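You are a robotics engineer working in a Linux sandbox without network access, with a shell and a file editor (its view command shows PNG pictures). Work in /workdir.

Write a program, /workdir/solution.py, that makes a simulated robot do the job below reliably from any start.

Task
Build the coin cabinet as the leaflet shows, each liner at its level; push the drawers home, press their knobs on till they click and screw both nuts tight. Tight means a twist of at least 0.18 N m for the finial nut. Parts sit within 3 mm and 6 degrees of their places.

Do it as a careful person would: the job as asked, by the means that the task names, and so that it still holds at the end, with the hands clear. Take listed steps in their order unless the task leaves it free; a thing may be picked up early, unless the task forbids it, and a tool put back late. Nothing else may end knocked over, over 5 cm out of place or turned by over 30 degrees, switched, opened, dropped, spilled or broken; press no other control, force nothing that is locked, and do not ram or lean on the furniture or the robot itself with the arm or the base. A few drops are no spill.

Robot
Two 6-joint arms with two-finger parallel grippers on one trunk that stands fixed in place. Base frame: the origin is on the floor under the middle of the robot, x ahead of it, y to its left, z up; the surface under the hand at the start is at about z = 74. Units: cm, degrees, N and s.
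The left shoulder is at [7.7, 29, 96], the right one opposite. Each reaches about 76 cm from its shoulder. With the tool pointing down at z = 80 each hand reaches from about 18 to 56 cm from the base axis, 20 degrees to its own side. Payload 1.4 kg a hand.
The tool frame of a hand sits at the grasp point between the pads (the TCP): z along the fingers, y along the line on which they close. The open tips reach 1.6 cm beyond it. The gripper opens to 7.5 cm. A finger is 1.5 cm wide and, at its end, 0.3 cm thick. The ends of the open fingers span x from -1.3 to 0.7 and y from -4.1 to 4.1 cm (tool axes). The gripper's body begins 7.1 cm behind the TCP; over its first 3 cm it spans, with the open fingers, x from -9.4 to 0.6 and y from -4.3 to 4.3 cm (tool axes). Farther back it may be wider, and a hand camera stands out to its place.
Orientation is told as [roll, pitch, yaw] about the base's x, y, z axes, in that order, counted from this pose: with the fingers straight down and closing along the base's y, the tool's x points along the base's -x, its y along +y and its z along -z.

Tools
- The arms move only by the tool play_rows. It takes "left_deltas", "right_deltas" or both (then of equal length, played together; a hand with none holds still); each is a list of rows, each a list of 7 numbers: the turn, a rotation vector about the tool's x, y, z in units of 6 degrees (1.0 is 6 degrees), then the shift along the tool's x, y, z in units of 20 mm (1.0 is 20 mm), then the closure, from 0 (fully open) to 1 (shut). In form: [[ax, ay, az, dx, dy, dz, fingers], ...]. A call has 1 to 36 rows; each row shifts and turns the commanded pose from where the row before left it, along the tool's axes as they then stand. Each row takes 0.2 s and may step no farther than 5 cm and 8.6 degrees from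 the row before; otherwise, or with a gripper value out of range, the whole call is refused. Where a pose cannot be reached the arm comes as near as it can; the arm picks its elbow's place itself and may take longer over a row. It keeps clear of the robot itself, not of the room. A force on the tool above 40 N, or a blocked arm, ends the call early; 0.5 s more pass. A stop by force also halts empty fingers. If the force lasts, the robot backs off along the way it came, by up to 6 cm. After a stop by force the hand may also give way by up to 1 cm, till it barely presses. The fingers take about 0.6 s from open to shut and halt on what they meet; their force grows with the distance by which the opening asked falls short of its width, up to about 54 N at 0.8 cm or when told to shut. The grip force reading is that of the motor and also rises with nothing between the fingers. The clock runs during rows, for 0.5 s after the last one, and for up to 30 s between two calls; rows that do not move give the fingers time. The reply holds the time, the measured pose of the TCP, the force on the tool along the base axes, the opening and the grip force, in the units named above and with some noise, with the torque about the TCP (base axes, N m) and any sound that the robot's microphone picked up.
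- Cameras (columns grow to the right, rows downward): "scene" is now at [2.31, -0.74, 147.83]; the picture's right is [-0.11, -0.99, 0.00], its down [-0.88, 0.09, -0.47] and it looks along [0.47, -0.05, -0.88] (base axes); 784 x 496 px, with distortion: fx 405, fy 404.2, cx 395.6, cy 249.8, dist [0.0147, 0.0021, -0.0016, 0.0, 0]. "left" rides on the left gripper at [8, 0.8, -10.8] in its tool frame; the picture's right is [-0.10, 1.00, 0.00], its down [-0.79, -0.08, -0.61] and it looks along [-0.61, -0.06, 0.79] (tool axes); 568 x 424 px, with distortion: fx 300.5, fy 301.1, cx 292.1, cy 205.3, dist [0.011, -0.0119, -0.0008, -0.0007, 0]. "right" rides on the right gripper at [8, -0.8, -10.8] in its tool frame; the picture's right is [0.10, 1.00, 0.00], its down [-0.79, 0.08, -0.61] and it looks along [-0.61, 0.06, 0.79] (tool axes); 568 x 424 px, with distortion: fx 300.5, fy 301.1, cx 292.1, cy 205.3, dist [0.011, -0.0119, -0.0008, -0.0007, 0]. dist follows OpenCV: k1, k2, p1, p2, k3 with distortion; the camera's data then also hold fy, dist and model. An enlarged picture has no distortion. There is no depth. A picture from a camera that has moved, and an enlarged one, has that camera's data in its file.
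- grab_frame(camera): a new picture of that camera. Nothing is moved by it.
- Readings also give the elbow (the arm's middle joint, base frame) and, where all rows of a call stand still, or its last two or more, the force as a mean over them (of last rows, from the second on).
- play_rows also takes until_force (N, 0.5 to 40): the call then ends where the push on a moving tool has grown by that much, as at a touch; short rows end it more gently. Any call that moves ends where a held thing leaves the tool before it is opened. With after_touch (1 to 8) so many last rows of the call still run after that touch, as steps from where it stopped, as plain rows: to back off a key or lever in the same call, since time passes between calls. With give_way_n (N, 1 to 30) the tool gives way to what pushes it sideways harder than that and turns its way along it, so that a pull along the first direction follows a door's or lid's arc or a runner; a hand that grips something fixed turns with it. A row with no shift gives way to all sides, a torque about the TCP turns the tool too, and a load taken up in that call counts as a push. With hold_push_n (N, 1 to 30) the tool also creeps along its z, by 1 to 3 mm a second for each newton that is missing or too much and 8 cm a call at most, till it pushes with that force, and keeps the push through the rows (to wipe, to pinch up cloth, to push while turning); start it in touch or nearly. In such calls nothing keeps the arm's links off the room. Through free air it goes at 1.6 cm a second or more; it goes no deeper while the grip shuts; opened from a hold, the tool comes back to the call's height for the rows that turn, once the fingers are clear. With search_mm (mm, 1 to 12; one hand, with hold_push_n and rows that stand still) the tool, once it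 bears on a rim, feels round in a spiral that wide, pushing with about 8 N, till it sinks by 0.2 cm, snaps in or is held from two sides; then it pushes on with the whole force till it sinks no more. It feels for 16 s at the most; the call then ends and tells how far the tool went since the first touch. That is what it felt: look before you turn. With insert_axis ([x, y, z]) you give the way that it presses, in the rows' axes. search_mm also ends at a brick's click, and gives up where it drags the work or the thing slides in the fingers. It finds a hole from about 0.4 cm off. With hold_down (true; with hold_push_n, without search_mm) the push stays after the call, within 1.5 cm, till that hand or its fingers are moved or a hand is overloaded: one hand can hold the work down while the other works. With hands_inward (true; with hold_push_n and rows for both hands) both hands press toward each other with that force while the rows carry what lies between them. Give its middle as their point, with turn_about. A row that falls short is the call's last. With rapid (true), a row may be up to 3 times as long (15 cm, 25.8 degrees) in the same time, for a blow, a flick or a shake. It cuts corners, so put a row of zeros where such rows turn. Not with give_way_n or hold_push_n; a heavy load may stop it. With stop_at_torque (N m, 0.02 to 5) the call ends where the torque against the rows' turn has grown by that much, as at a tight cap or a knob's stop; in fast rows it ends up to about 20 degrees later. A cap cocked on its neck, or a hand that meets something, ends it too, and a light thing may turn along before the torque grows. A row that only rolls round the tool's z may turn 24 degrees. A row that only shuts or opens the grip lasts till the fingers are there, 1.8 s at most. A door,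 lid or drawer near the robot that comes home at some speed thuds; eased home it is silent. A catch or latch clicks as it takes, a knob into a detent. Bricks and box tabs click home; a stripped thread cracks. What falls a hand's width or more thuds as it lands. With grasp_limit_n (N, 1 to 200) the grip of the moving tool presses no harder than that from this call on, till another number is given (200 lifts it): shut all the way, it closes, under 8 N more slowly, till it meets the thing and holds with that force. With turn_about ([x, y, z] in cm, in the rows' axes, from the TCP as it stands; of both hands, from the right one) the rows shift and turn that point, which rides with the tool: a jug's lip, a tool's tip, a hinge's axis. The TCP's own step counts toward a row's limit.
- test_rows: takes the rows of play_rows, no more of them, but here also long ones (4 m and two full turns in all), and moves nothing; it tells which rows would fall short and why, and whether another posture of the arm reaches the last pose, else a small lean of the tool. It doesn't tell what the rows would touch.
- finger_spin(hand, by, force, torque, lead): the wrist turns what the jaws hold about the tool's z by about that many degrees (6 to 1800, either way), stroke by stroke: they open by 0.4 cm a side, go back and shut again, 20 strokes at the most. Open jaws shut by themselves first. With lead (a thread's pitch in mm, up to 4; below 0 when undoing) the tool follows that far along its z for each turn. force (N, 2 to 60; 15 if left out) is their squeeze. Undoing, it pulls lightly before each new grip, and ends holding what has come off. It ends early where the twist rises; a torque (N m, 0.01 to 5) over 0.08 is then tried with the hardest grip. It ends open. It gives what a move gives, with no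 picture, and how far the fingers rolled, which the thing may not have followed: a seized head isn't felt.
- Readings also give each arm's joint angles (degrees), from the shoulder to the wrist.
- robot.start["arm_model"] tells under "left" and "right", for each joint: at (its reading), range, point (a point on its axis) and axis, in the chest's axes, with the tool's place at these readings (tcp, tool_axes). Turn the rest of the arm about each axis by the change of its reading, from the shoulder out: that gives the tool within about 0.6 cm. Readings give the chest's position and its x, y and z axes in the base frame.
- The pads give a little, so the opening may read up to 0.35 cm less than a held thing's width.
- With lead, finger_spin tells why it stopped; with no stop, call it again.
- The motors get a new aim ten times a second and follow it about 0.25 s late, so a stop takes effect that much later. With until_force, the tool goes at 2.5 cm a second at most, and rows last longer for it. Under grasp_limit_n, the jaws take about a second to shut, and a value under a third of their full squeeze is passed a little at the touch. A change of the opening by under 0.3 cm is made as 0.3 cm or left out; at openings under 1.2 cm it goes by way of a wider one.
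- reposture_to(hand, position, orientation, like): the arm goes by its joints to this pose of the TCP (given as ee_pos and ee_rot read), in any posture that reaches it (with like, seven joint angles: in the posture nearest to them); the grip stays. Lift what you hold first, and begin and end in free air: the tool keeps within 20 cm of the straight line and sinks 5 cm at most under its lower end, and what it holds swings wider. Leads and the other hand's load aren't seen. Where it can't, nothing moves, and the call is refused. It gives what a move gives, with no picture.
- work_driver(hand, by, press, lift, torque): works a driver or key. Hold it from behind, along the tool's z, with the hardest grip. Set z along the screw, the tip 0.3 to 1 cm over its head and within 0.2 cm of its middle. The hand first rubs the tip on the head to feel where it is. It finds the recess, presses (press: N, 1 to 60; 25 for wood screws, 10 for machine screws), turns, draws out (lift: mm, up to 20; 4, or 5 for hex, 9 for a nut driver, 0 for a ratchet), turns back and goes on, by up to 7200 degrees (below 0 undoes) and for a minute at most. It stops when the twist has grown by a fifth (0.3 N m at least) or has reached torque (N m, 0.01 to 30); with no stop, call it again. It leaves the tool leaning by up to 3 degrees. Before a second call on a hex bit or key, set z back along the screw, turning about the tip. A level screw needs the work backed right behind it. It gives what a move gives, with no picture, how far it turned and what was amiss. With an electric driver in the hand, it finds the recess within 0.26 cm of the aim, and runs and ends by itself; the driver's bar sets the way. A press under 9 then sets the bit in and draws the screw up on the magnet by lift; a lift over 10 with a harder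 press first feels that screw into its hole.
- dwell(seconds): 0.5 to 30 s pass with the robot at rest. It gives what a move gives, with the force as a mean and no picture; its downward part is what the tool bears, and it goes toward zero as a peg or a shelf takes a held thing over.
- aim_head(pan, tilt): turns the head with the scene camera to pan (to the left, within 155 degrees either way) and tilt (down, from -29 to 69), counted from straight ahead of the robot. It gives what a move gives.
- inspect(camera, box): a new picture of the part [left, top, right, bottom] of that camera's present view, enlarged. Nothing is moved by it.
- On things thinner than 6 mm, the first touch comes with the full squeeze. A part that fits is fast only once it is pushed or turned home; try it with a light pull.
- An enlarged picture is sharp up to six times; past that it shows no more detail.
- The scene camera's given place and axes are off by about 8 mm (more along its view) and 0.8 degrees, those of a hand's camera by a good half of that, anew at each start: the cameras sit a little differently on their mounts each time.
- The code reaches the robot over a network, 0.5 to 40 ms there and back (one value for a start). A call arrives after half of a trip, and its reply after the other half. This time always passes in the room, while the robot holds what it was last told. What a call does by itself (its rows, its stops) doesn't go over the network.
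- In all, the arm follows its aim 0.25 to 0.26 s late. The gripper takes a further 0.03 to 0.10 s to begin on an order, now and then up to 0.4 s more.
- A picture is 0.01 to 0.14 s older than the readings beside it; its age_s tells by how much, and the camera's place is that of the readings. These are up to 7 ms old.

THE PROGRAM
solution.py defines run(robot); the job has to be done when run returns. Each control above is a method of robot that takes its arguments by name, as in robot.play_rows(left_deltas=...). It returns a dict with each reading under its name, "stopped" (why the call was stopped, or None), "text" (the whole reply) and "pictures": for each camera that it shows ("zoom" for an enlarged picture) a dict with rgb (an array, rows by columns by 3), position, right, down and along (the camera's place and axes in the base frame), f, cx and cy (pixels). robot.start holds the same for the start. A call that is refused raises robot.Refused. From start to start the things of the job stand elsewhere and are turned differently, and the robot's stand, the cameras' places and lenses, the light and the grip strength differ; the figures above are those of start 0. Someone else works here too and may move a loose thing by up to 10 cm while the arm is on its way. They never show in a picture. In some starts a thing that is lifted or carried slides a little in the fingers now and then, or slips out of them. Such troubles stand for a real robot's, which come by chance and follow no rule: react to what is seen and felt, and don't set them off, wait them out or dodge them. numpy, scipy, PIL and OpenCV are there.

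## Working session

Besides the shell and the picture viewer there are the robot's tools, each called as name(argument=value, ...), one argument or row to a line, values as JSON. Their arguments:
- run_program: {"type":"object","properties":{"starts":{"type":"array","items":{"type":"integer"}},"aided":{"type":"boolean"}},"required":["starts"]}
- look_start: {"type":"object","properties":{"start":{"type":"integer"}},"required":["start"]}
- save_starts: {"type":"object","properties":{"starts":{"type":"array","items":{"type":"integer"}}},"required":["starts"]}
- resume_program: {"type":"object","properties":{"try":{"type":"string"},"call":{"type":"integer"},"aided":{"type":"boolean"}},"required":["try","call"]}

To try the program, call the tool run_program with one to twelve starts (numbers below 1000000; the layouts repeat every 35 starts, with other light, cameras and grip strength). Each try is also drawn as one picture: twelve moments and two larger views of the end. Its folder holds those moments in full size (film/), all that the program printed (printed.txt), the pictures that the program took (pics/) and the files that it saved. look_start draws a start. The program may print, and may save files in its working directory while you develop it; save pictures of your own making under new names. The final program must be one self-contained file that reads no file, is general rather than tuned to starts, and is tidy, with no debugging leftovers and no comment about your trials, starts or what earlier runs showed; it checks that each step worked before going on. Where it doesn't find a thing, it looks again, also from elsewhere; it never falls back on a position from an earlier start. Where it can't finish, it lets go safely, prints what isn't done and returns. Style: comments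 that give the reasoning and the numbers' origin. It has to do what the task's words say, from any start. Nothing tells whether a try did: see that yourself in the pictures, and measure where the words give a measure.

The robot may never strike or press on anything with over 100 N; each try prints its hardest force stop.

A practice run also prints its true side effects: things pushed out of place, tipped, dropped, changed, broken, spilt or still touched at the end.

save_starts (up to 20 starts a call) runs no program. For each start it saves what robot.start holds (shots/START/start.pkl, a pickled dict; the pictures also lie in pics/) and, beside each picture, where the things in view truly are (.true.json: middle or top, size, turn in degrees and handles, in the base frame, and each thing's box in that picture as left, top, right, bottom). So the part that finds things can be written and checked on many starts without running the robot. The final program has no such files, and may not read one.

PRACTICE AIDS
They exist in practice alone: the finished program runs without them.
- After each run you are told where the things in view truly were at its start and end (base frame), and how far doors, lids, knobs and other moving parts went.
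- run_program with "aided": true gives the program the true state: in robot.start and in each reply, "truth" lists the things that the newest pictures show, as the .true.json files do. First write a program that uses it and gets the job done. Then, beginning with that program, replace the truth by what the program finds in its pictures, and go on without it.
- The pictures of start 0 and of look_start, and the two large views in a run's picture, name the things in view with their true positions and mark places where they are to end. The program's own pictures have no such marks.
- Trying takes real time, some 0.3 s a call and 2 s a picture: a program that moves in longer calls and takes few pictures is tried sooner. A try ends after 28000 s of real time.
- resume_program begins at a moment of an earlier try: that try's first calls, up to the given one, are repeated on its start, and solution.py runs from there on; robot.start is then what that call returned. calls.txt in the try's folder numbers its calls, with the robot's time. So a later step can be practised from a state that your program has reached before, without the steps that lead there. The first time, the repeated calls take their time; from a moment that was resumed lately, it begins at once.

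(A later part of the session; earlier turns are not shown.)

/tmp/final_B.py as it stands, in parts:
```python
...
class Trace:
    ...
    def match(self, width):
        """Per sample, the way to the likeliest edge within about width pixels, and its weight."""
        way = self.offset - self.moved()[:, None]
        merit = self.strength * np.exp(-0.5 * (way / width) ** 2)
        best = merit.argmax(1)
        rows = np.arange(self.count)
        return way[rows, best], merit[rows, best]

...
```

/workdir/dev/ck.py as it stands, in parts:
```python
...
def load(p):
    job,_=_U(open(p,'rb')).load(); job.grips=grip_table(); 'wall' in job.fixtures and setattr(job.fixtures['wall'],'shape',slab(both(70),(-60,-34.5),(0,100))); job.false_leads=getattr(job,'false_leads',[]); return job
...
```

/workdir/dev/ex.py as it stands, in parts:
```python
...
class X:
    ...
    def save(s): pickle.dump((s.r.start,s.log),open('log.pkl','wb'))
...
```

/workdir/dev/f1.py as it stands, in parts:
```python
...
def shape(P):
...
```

View /workdir/v/last_a.png

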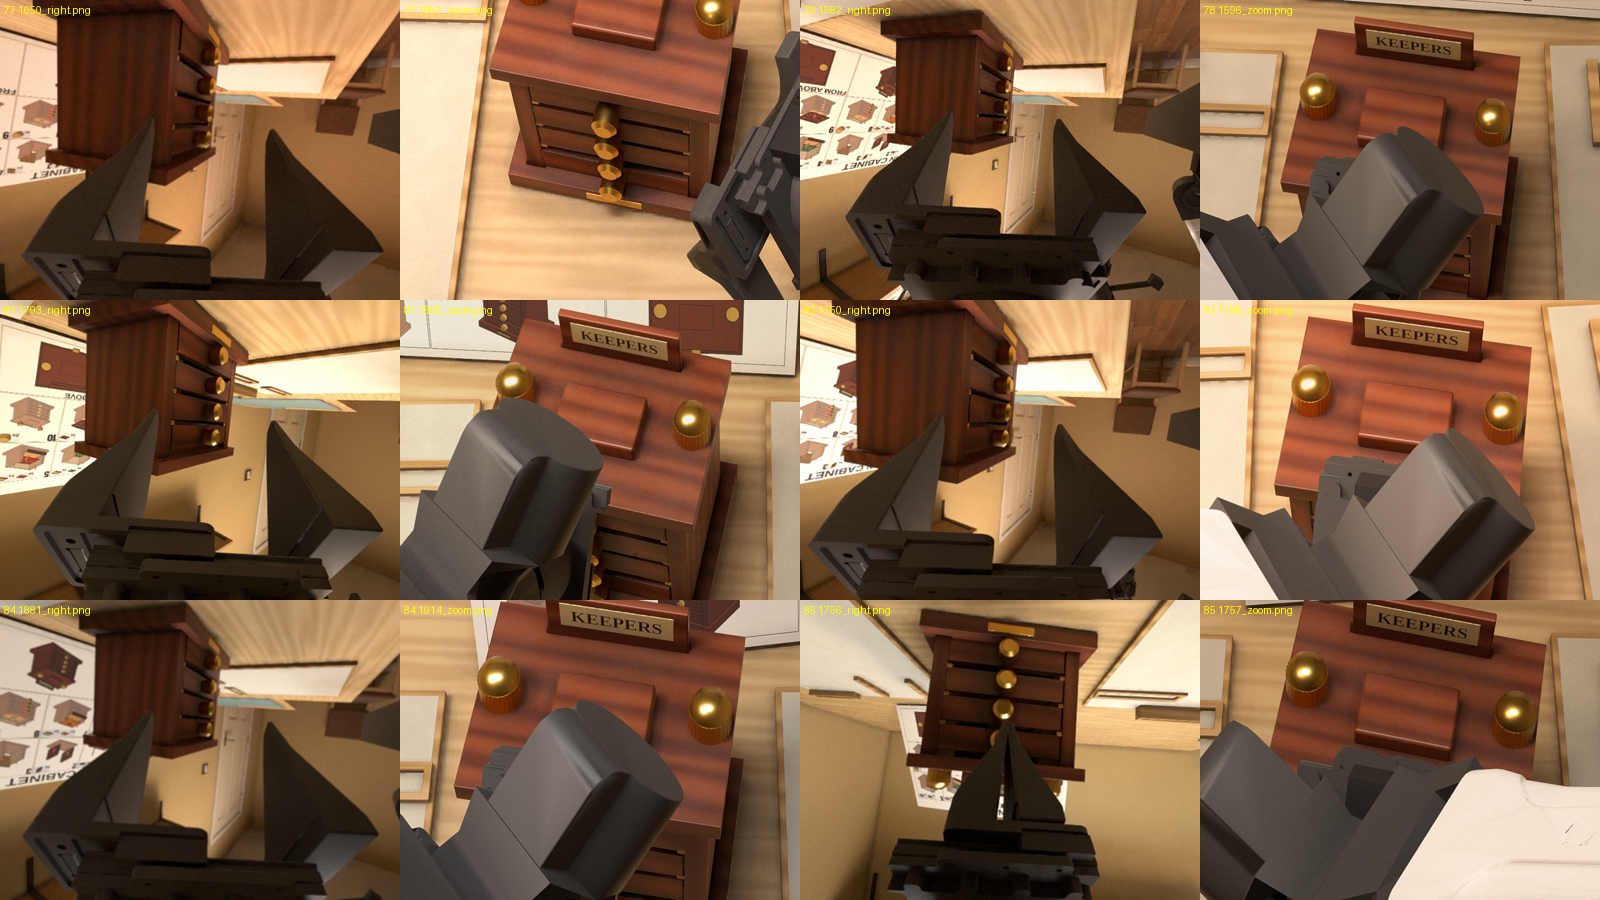

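View /workdir/v/last_b.png

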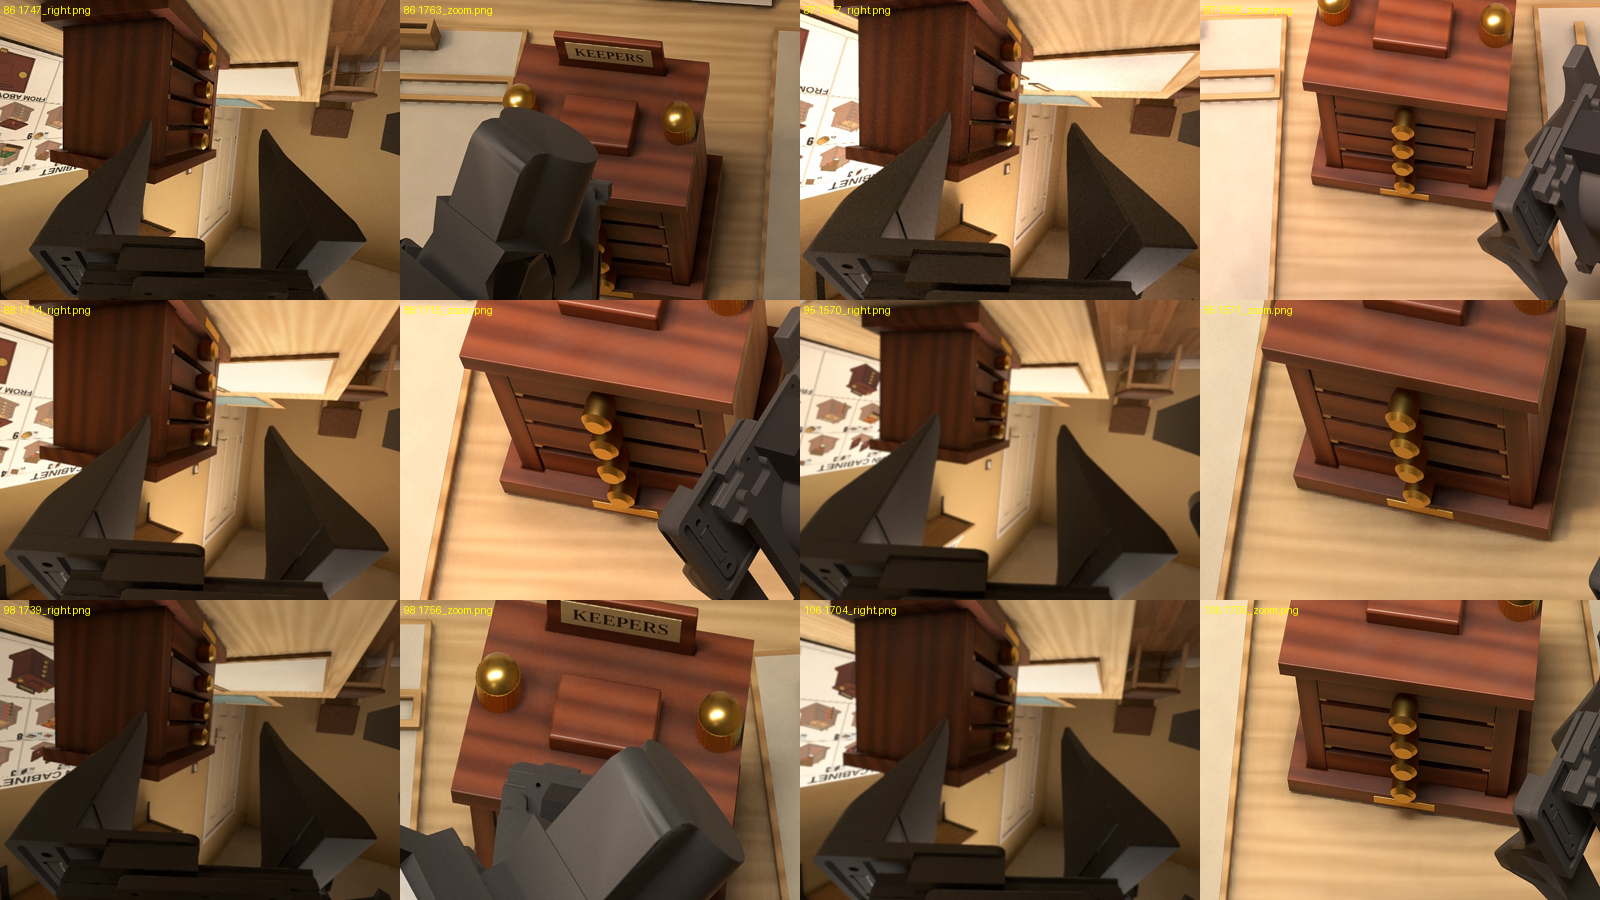

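```bash
cd /workdir && cmp solution.py /tmp/final_B.py && cmp solution.py runs/065_start77/solution.py && echo same; head -c 600 runs/065_start77/pics/984_zoom.json 2>/dev/null || head -c 600 $(ls runs/065_start77/pics/*zoom.json | head -1); echo; python3 - <<'E'
from PIL import Image, ImageDraw
import glob,re,os,json,numpy as np,cv2
cab={77:(44,4.1),85:(44.4,-6.3),87:(44.9,-1.5),88:(43.9,13.6),95:(43.9,8.5),106:(44.6,-1.4)}
out=Image.new('RGB',(1600,6*170))
for row,(s,(x,y)) in enumerate(cab.items()):
    P=sorted(glob.glob(f'runs/065_start{s}/pics/*zoom.png'),key=lambda p:int(re.match(r'\d+',os.path.basename(p))[0]))
    seq=[]
    for p in P:
        c=json.load(open(p[:-3]+'json'))
        pos=np.array(c['position'])
        if pos[2]<135: continue
        im=np.array(Image.open(p).convert('RGB')); best=None
        pts=np.array([(x+dx,y+dy,z) for dx in (-2,0,2) for dy in (-2.5,0,2.5) for z in (78,81,84,86)])-pos
        d=pts@np.array(c['along']); u=c['cx']+c['f']*(pts@np.array(c['right']))/d; v=c['cy']+c['f']*(pts@np.array(c['down']))/d
        if u.min()<0 or v.min()<0 or u.max()>=im.shape[1] or v.max()>=im.shape[0]: continue
        crop=im[int(v.min()):int(v.max())+1,int(u.min()):int(u.max())+1]
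        H,S,V=np.moveaxis(cv2.cvtColor(crop,cv2.COLOR_RGB2HSV).astype(int),2,0)
        arm=np.mean(S<60)
        m=int(0.6*(u.max()-u.min()))
        seq.append((int(re.match(r'\d+',os.path.basename(p))[0]),arm,Image.fromarray(im[max(0,int(v.min())-m):int(v.max())+m,max(0,int(u.min())-m):int(u.max())+m])))
    n=seq[-1][0]
    for k,(a,b) in enumerate(zip(np.linspace(.17,.56,11),np.linspace(.17,.56,11)[1:])):
        c=[e for e in seq if a*n<=e[0]<b*n]
        if c:
            e=min(c,key=lambda e:e[1]); im=e[2].resize((160,170)); ImageDraw.Draw(im).text((3,3),f'{s}:{e[0]}',fill='yellow'); out.paste(im,(160*k,170*row))
out.save('v/liners.png')
E
grep -n "#\|\"\"\"" solution.py | grep -i "tried\|trial\|\bruns\? \|earlier\|practice\|start [0-9]\|failed\|used to\|once " | cut -c1-190
```

```text
same
{"position": [2.85, -0.01, 148.31], "right": [-0.0013, -1.0, 0.0], "down": [-0.8478, 0.0011, -0.5304], "along": [0.5304, -0.0007, -0.8478], "f": 1466.7, "cx": 1495.6, "cy": 531.5, "age_s": 0.024}
717:# straight above, and each part's upper face is tried at every place and turn.
1052:        """How much each posture is like those in which the present step has failed, 1 for each that it equals."""
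1126:    """Something did not go as planned; the step may be tried again."""
1252:        """Run through the aims, one a row. A stop is trouble, unless the held part has only shifted in the fingers."""
1274:        """Aims, one a row, that run from the present aim through the postures at speed (cm/s)."""
1289:        """Run through the postures in free air, slowing down at each so as not to cut its corner."""
1702:        """Once something stands on the plinth it is looked for as a whole, and stays an obstacle in any case."""
1902:        # Drop the grips for which the hand would run into the part itself, or takes long to get clear of it.
1960:            # Once the panel stands, the fingers have to point downward and the hand has to clear the table.
2353:        """Run both arms through as many aims. Returns why they were stopped, if they were."""
2440:        # Open places are tried first, since the hand needs far more room than the part.
2890:        """Whether any grip reaches the part. Once tries at it have failed, there has to be some reach to spare."""
3118:        """Run the nut down with a light grip until it bears, then tighten it slowly with the hardest."""
```

View /workdir/v/liners.png

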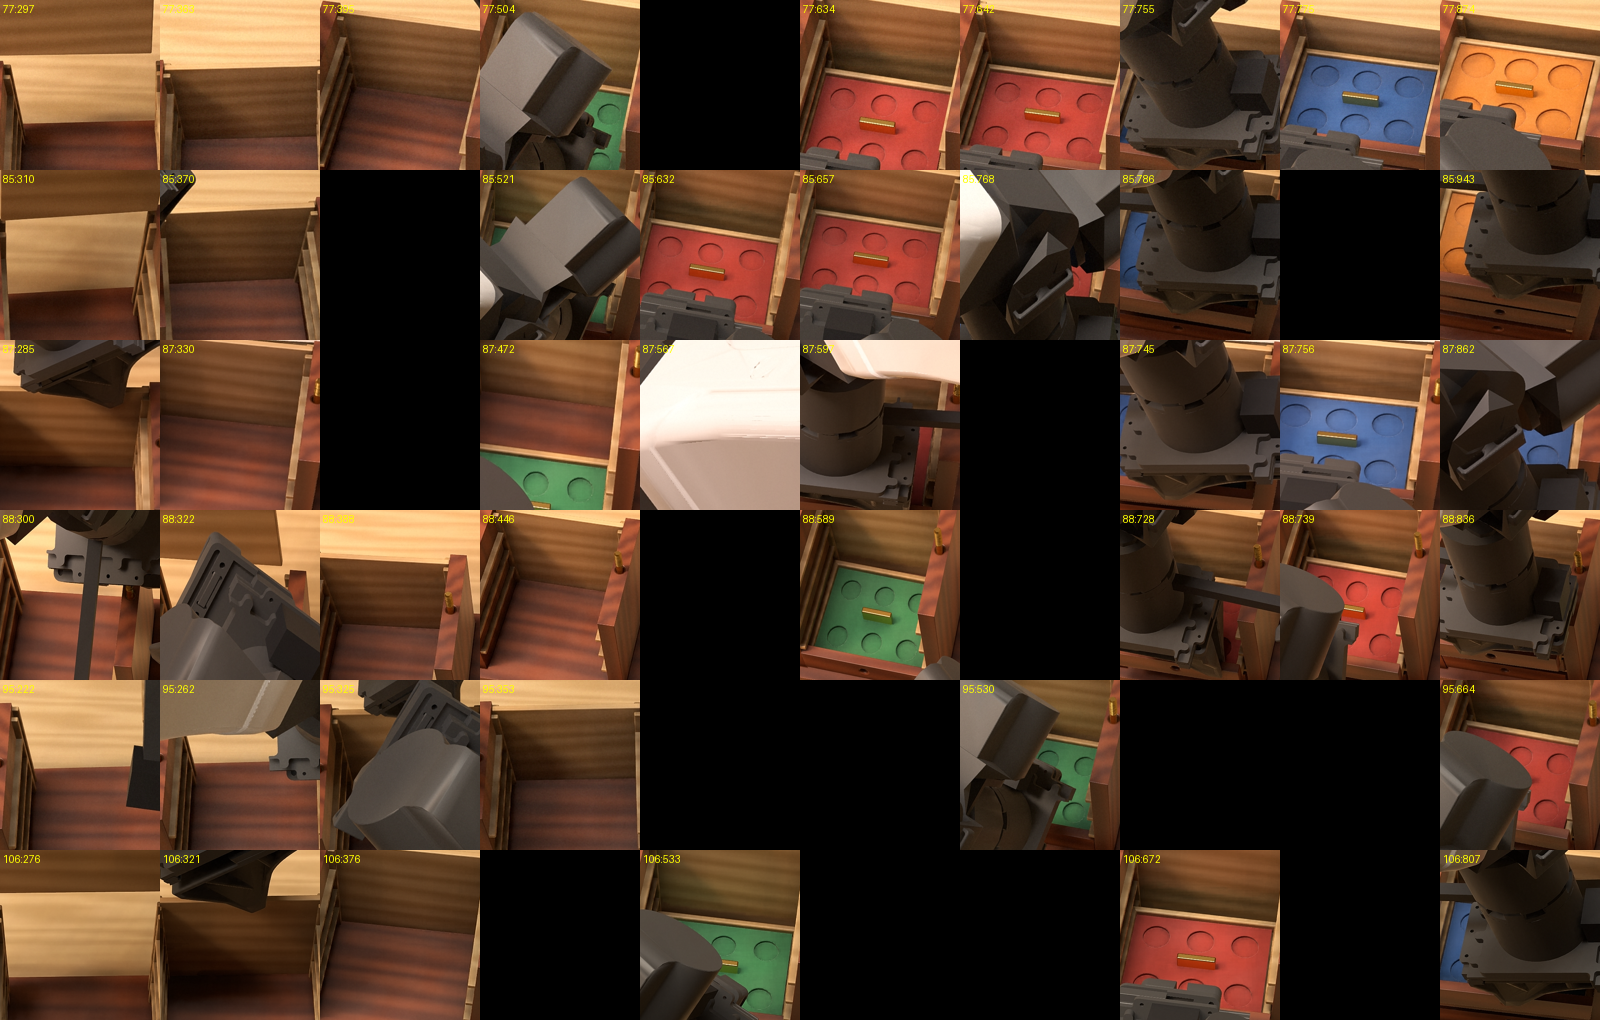

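```bash
cd /workdir && for s in 77 78 81 82 84 85 86 87 88 95 98 106; do echo "$s: torque $(grep -ci torque runs/065_start$s/calls.txt) | $(tr '\n' ';' < runs/065_start$s/printed.txt | cut -c1-260)"; done; grep -h "stroke" runs/058_start73/dbg.txt | grep True | cut -c1-140
```

```text
77: torque 0 | The cabinet is built.;
78: torque 0 | knob 1: the knob 2 is not where or as it was;knob 3: the knob 4 is not where or as it was;The cabinet is built.;
81: torque 0 | liner 4: the orange liner is not where or as it was;knob 3: the right arm cannot reach there;The cabinet is built.;
82: torque 0 | nut 1: the nut 1 is not where or as it was;nut 2: the nut 2 is not where or as it was;The cabinet is built.;
84: torque 0 | liner 3: the fingers missed the blue liner;drawer 3: the left arm stopped in row 6 (left hand): the held thing left the tool; the commanded pose is now the measured one;knob 2: the knob 1 is not seen in its place;The cabinet is built.;
85: torque 0 | The cabinet is built.;
86: torque 0 | knob 2: the knob 4 is not where or as it was;knob 4: the knob 4 is not where or as it was;knob 4: the knob 4 is not where or as it was;knob 4: the knob 4 is not seen in its place;The cabinet is built.;
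87: torque 0 | The cabinet is built.;
88: torque 0 | liner 1: the green liner is not where or as it was;knob 1: the knob 2 is not where or as it was;knob 3: the knob 3 is not where or as it was;The cabinet is built.;
95: torque 0 | The cabinet is built.;
98: torque 0 | liner 4: the orange liner is not where or as it was;nut 2: the right arm stopped in row 8 (right hand): the held thing left the tool; the commanded pose is now the measured one;The cabinet is built.;
106: torque 0 | liner 1: the green liner is not where or as it was;knob 4: the knob 1 is not where or as it was;knob 4: the knob 1 is not where or as it was;The cabinet is built.;
  stroke 132 True [ 0.03 -0.03 -0.09] [0.27 0.02 0.1 ] 2.48 z 0.02
  stroke 10 True [ 0.09 -0.01 -0.05] [-0.    0.04  0.04] 2.48 z 0.00
  stroke 77 True [ 0.06  0.04 -0.02] [-0.05  0.1   0.03] 2.48 z 0.01
  stroke 15 True [-0.28 -0.24 -0.04] [-0.04  0.07  0.01] 2.5 z 0.00
```

```bash
cd /workdir && python3 - <<'E'
from PIL import Image, ImageDraw
import glob,re,os,json,numpy as np,cv2
num=lambda p:int(re.match(r'\d+',os.path.basename(p))[0])
out=Image.new('RGB',(1600,2*170+3*300))
for row,(s,(x,y)) in enumerate({88:(43.9,13.6),95:(43.9,8.5)}.items()):
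    seq=[]
    for p in sorted(glob.glob(f'runs/065_start{s}/pics/*zoom.png'),key=num):
        c=json.load(open(p[:-3]+'json')); pos=np.array(c['position'])
        if pos[2]<135 or not 700<num(p)<1250: continue
        im=np.array(Image.open(p).convert('RGB'))
        pts=np.array([(x+dx,y+dy,z) for dx in (-2,2) for dy in (-2.5,2.5) for z in (82,86)])-pos
        d=pts@np.array(c['along']); u=c['cx']+c['f']*(pts@np.array(c['right']))/d; v=c['cy']+c['f']*(pts@np.array(c['down']))/d
        if u.min()<0 or v.min()<0 or u.max()>=im.shape[1] or v.max()>=im.shape[0]: continue
        S=cv2.cvtColor(im[int(v.min()):int(v.max())+1,int(u.min()):int(u.max())+1],cv2.COLOR_RGB2HSV)[...,1]; m=int(0.6*(u.max()-u.min()))
        seq.append((num(p),np.mean(S<60),Image.fromarray(im[max(0,int(v.min())-m):int(v.max())+m,max(0,int(u.min())-m):int(u.max())+m])))
    for k in range(10):
        c=[e for e in seq if 700+55*k<=e[0]<755+55*k]
        if c:
            e=min(c,key=lambda e:e[1]); im=e[2].resize((160,170)); ImageDraw.Draw(im).text((3,3),f'{s}:{e[0]}',fill='yellow'); out.paste(im,(160*k,170*row))
for i,s in enumerate([77,78,81,82,84,85,86,87,88,95,98,106]):
    P=sorted(glob.glob(f'runs/065_start{s}/pics/*zoom.png'),key=num)
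    im=Image.open(P[12]).convert('RGB').resize((400,300)); ImageDraw.Draw(im).text((3,3),str(s),fill='blue'); out.paste(im,(400*(i%4),340+300*(i//4)))
out.save('v/liners2.png')
E
```

```text
(no output)
```

View /workdir/v/liners2.png

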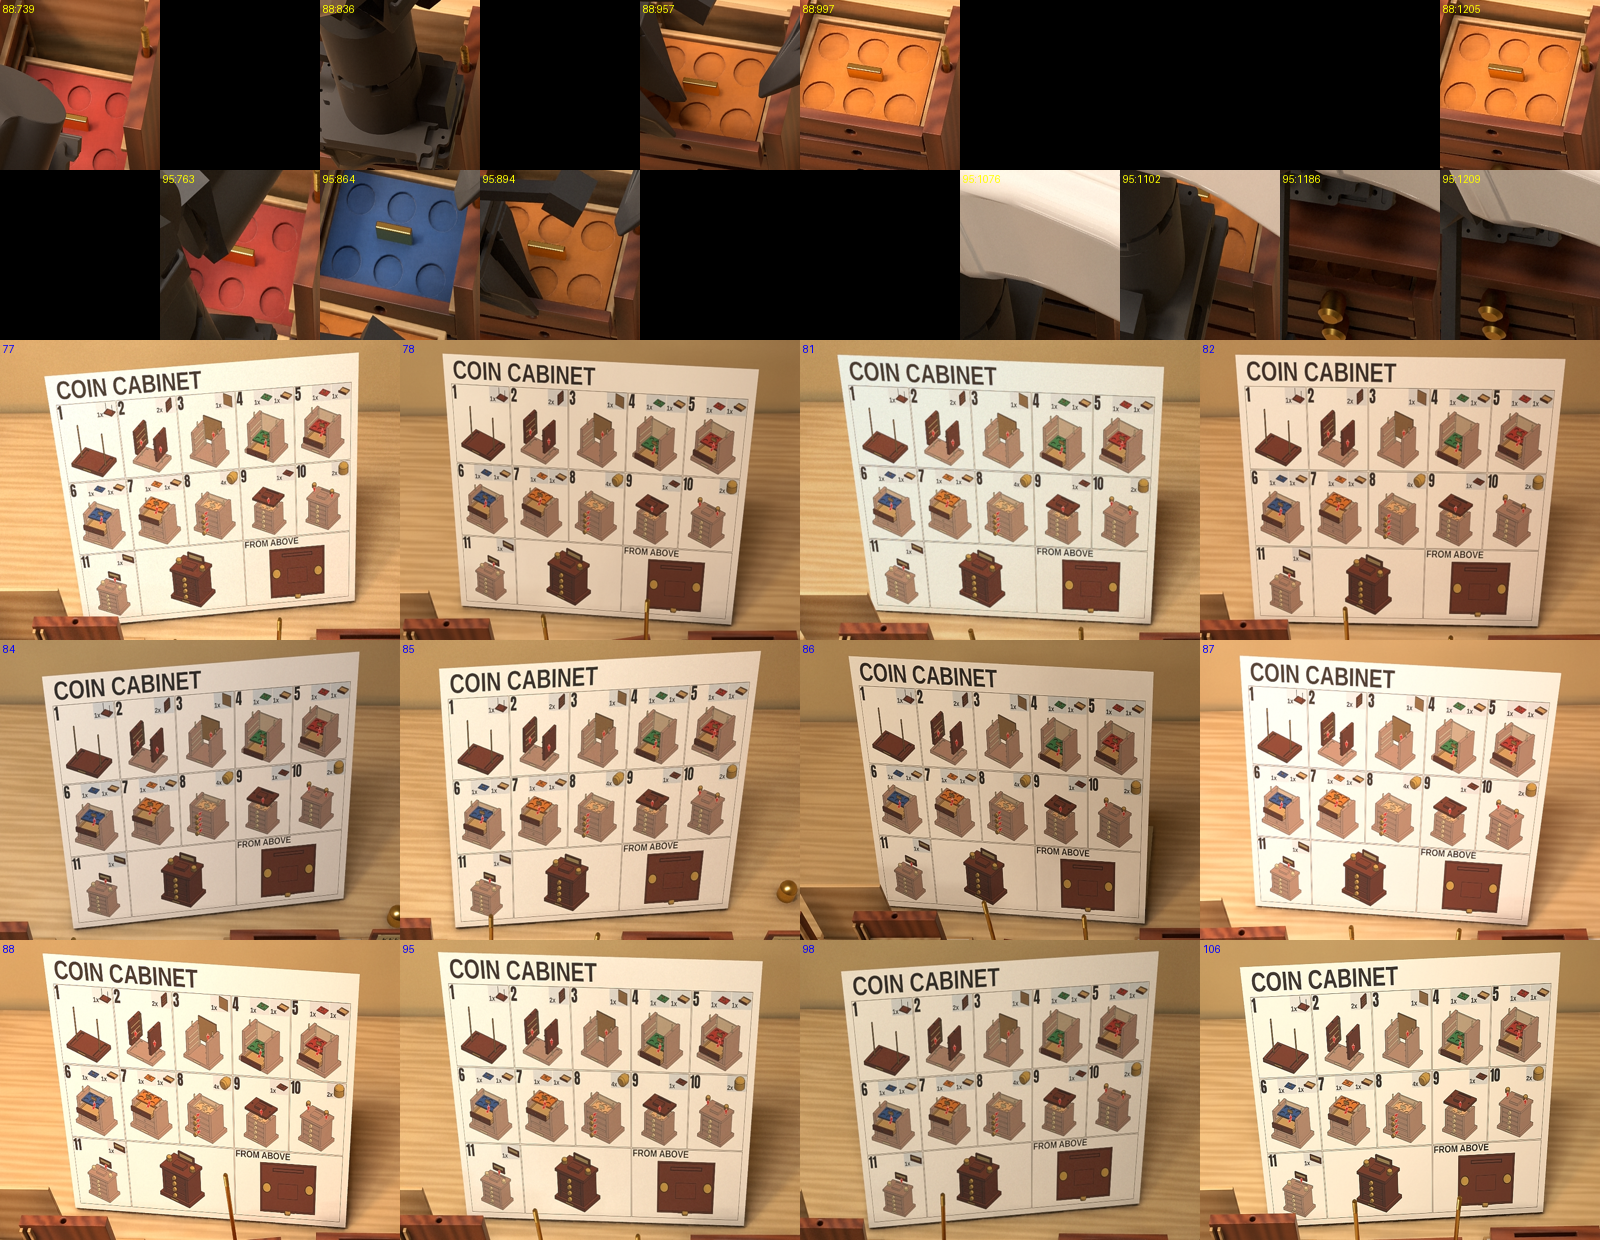

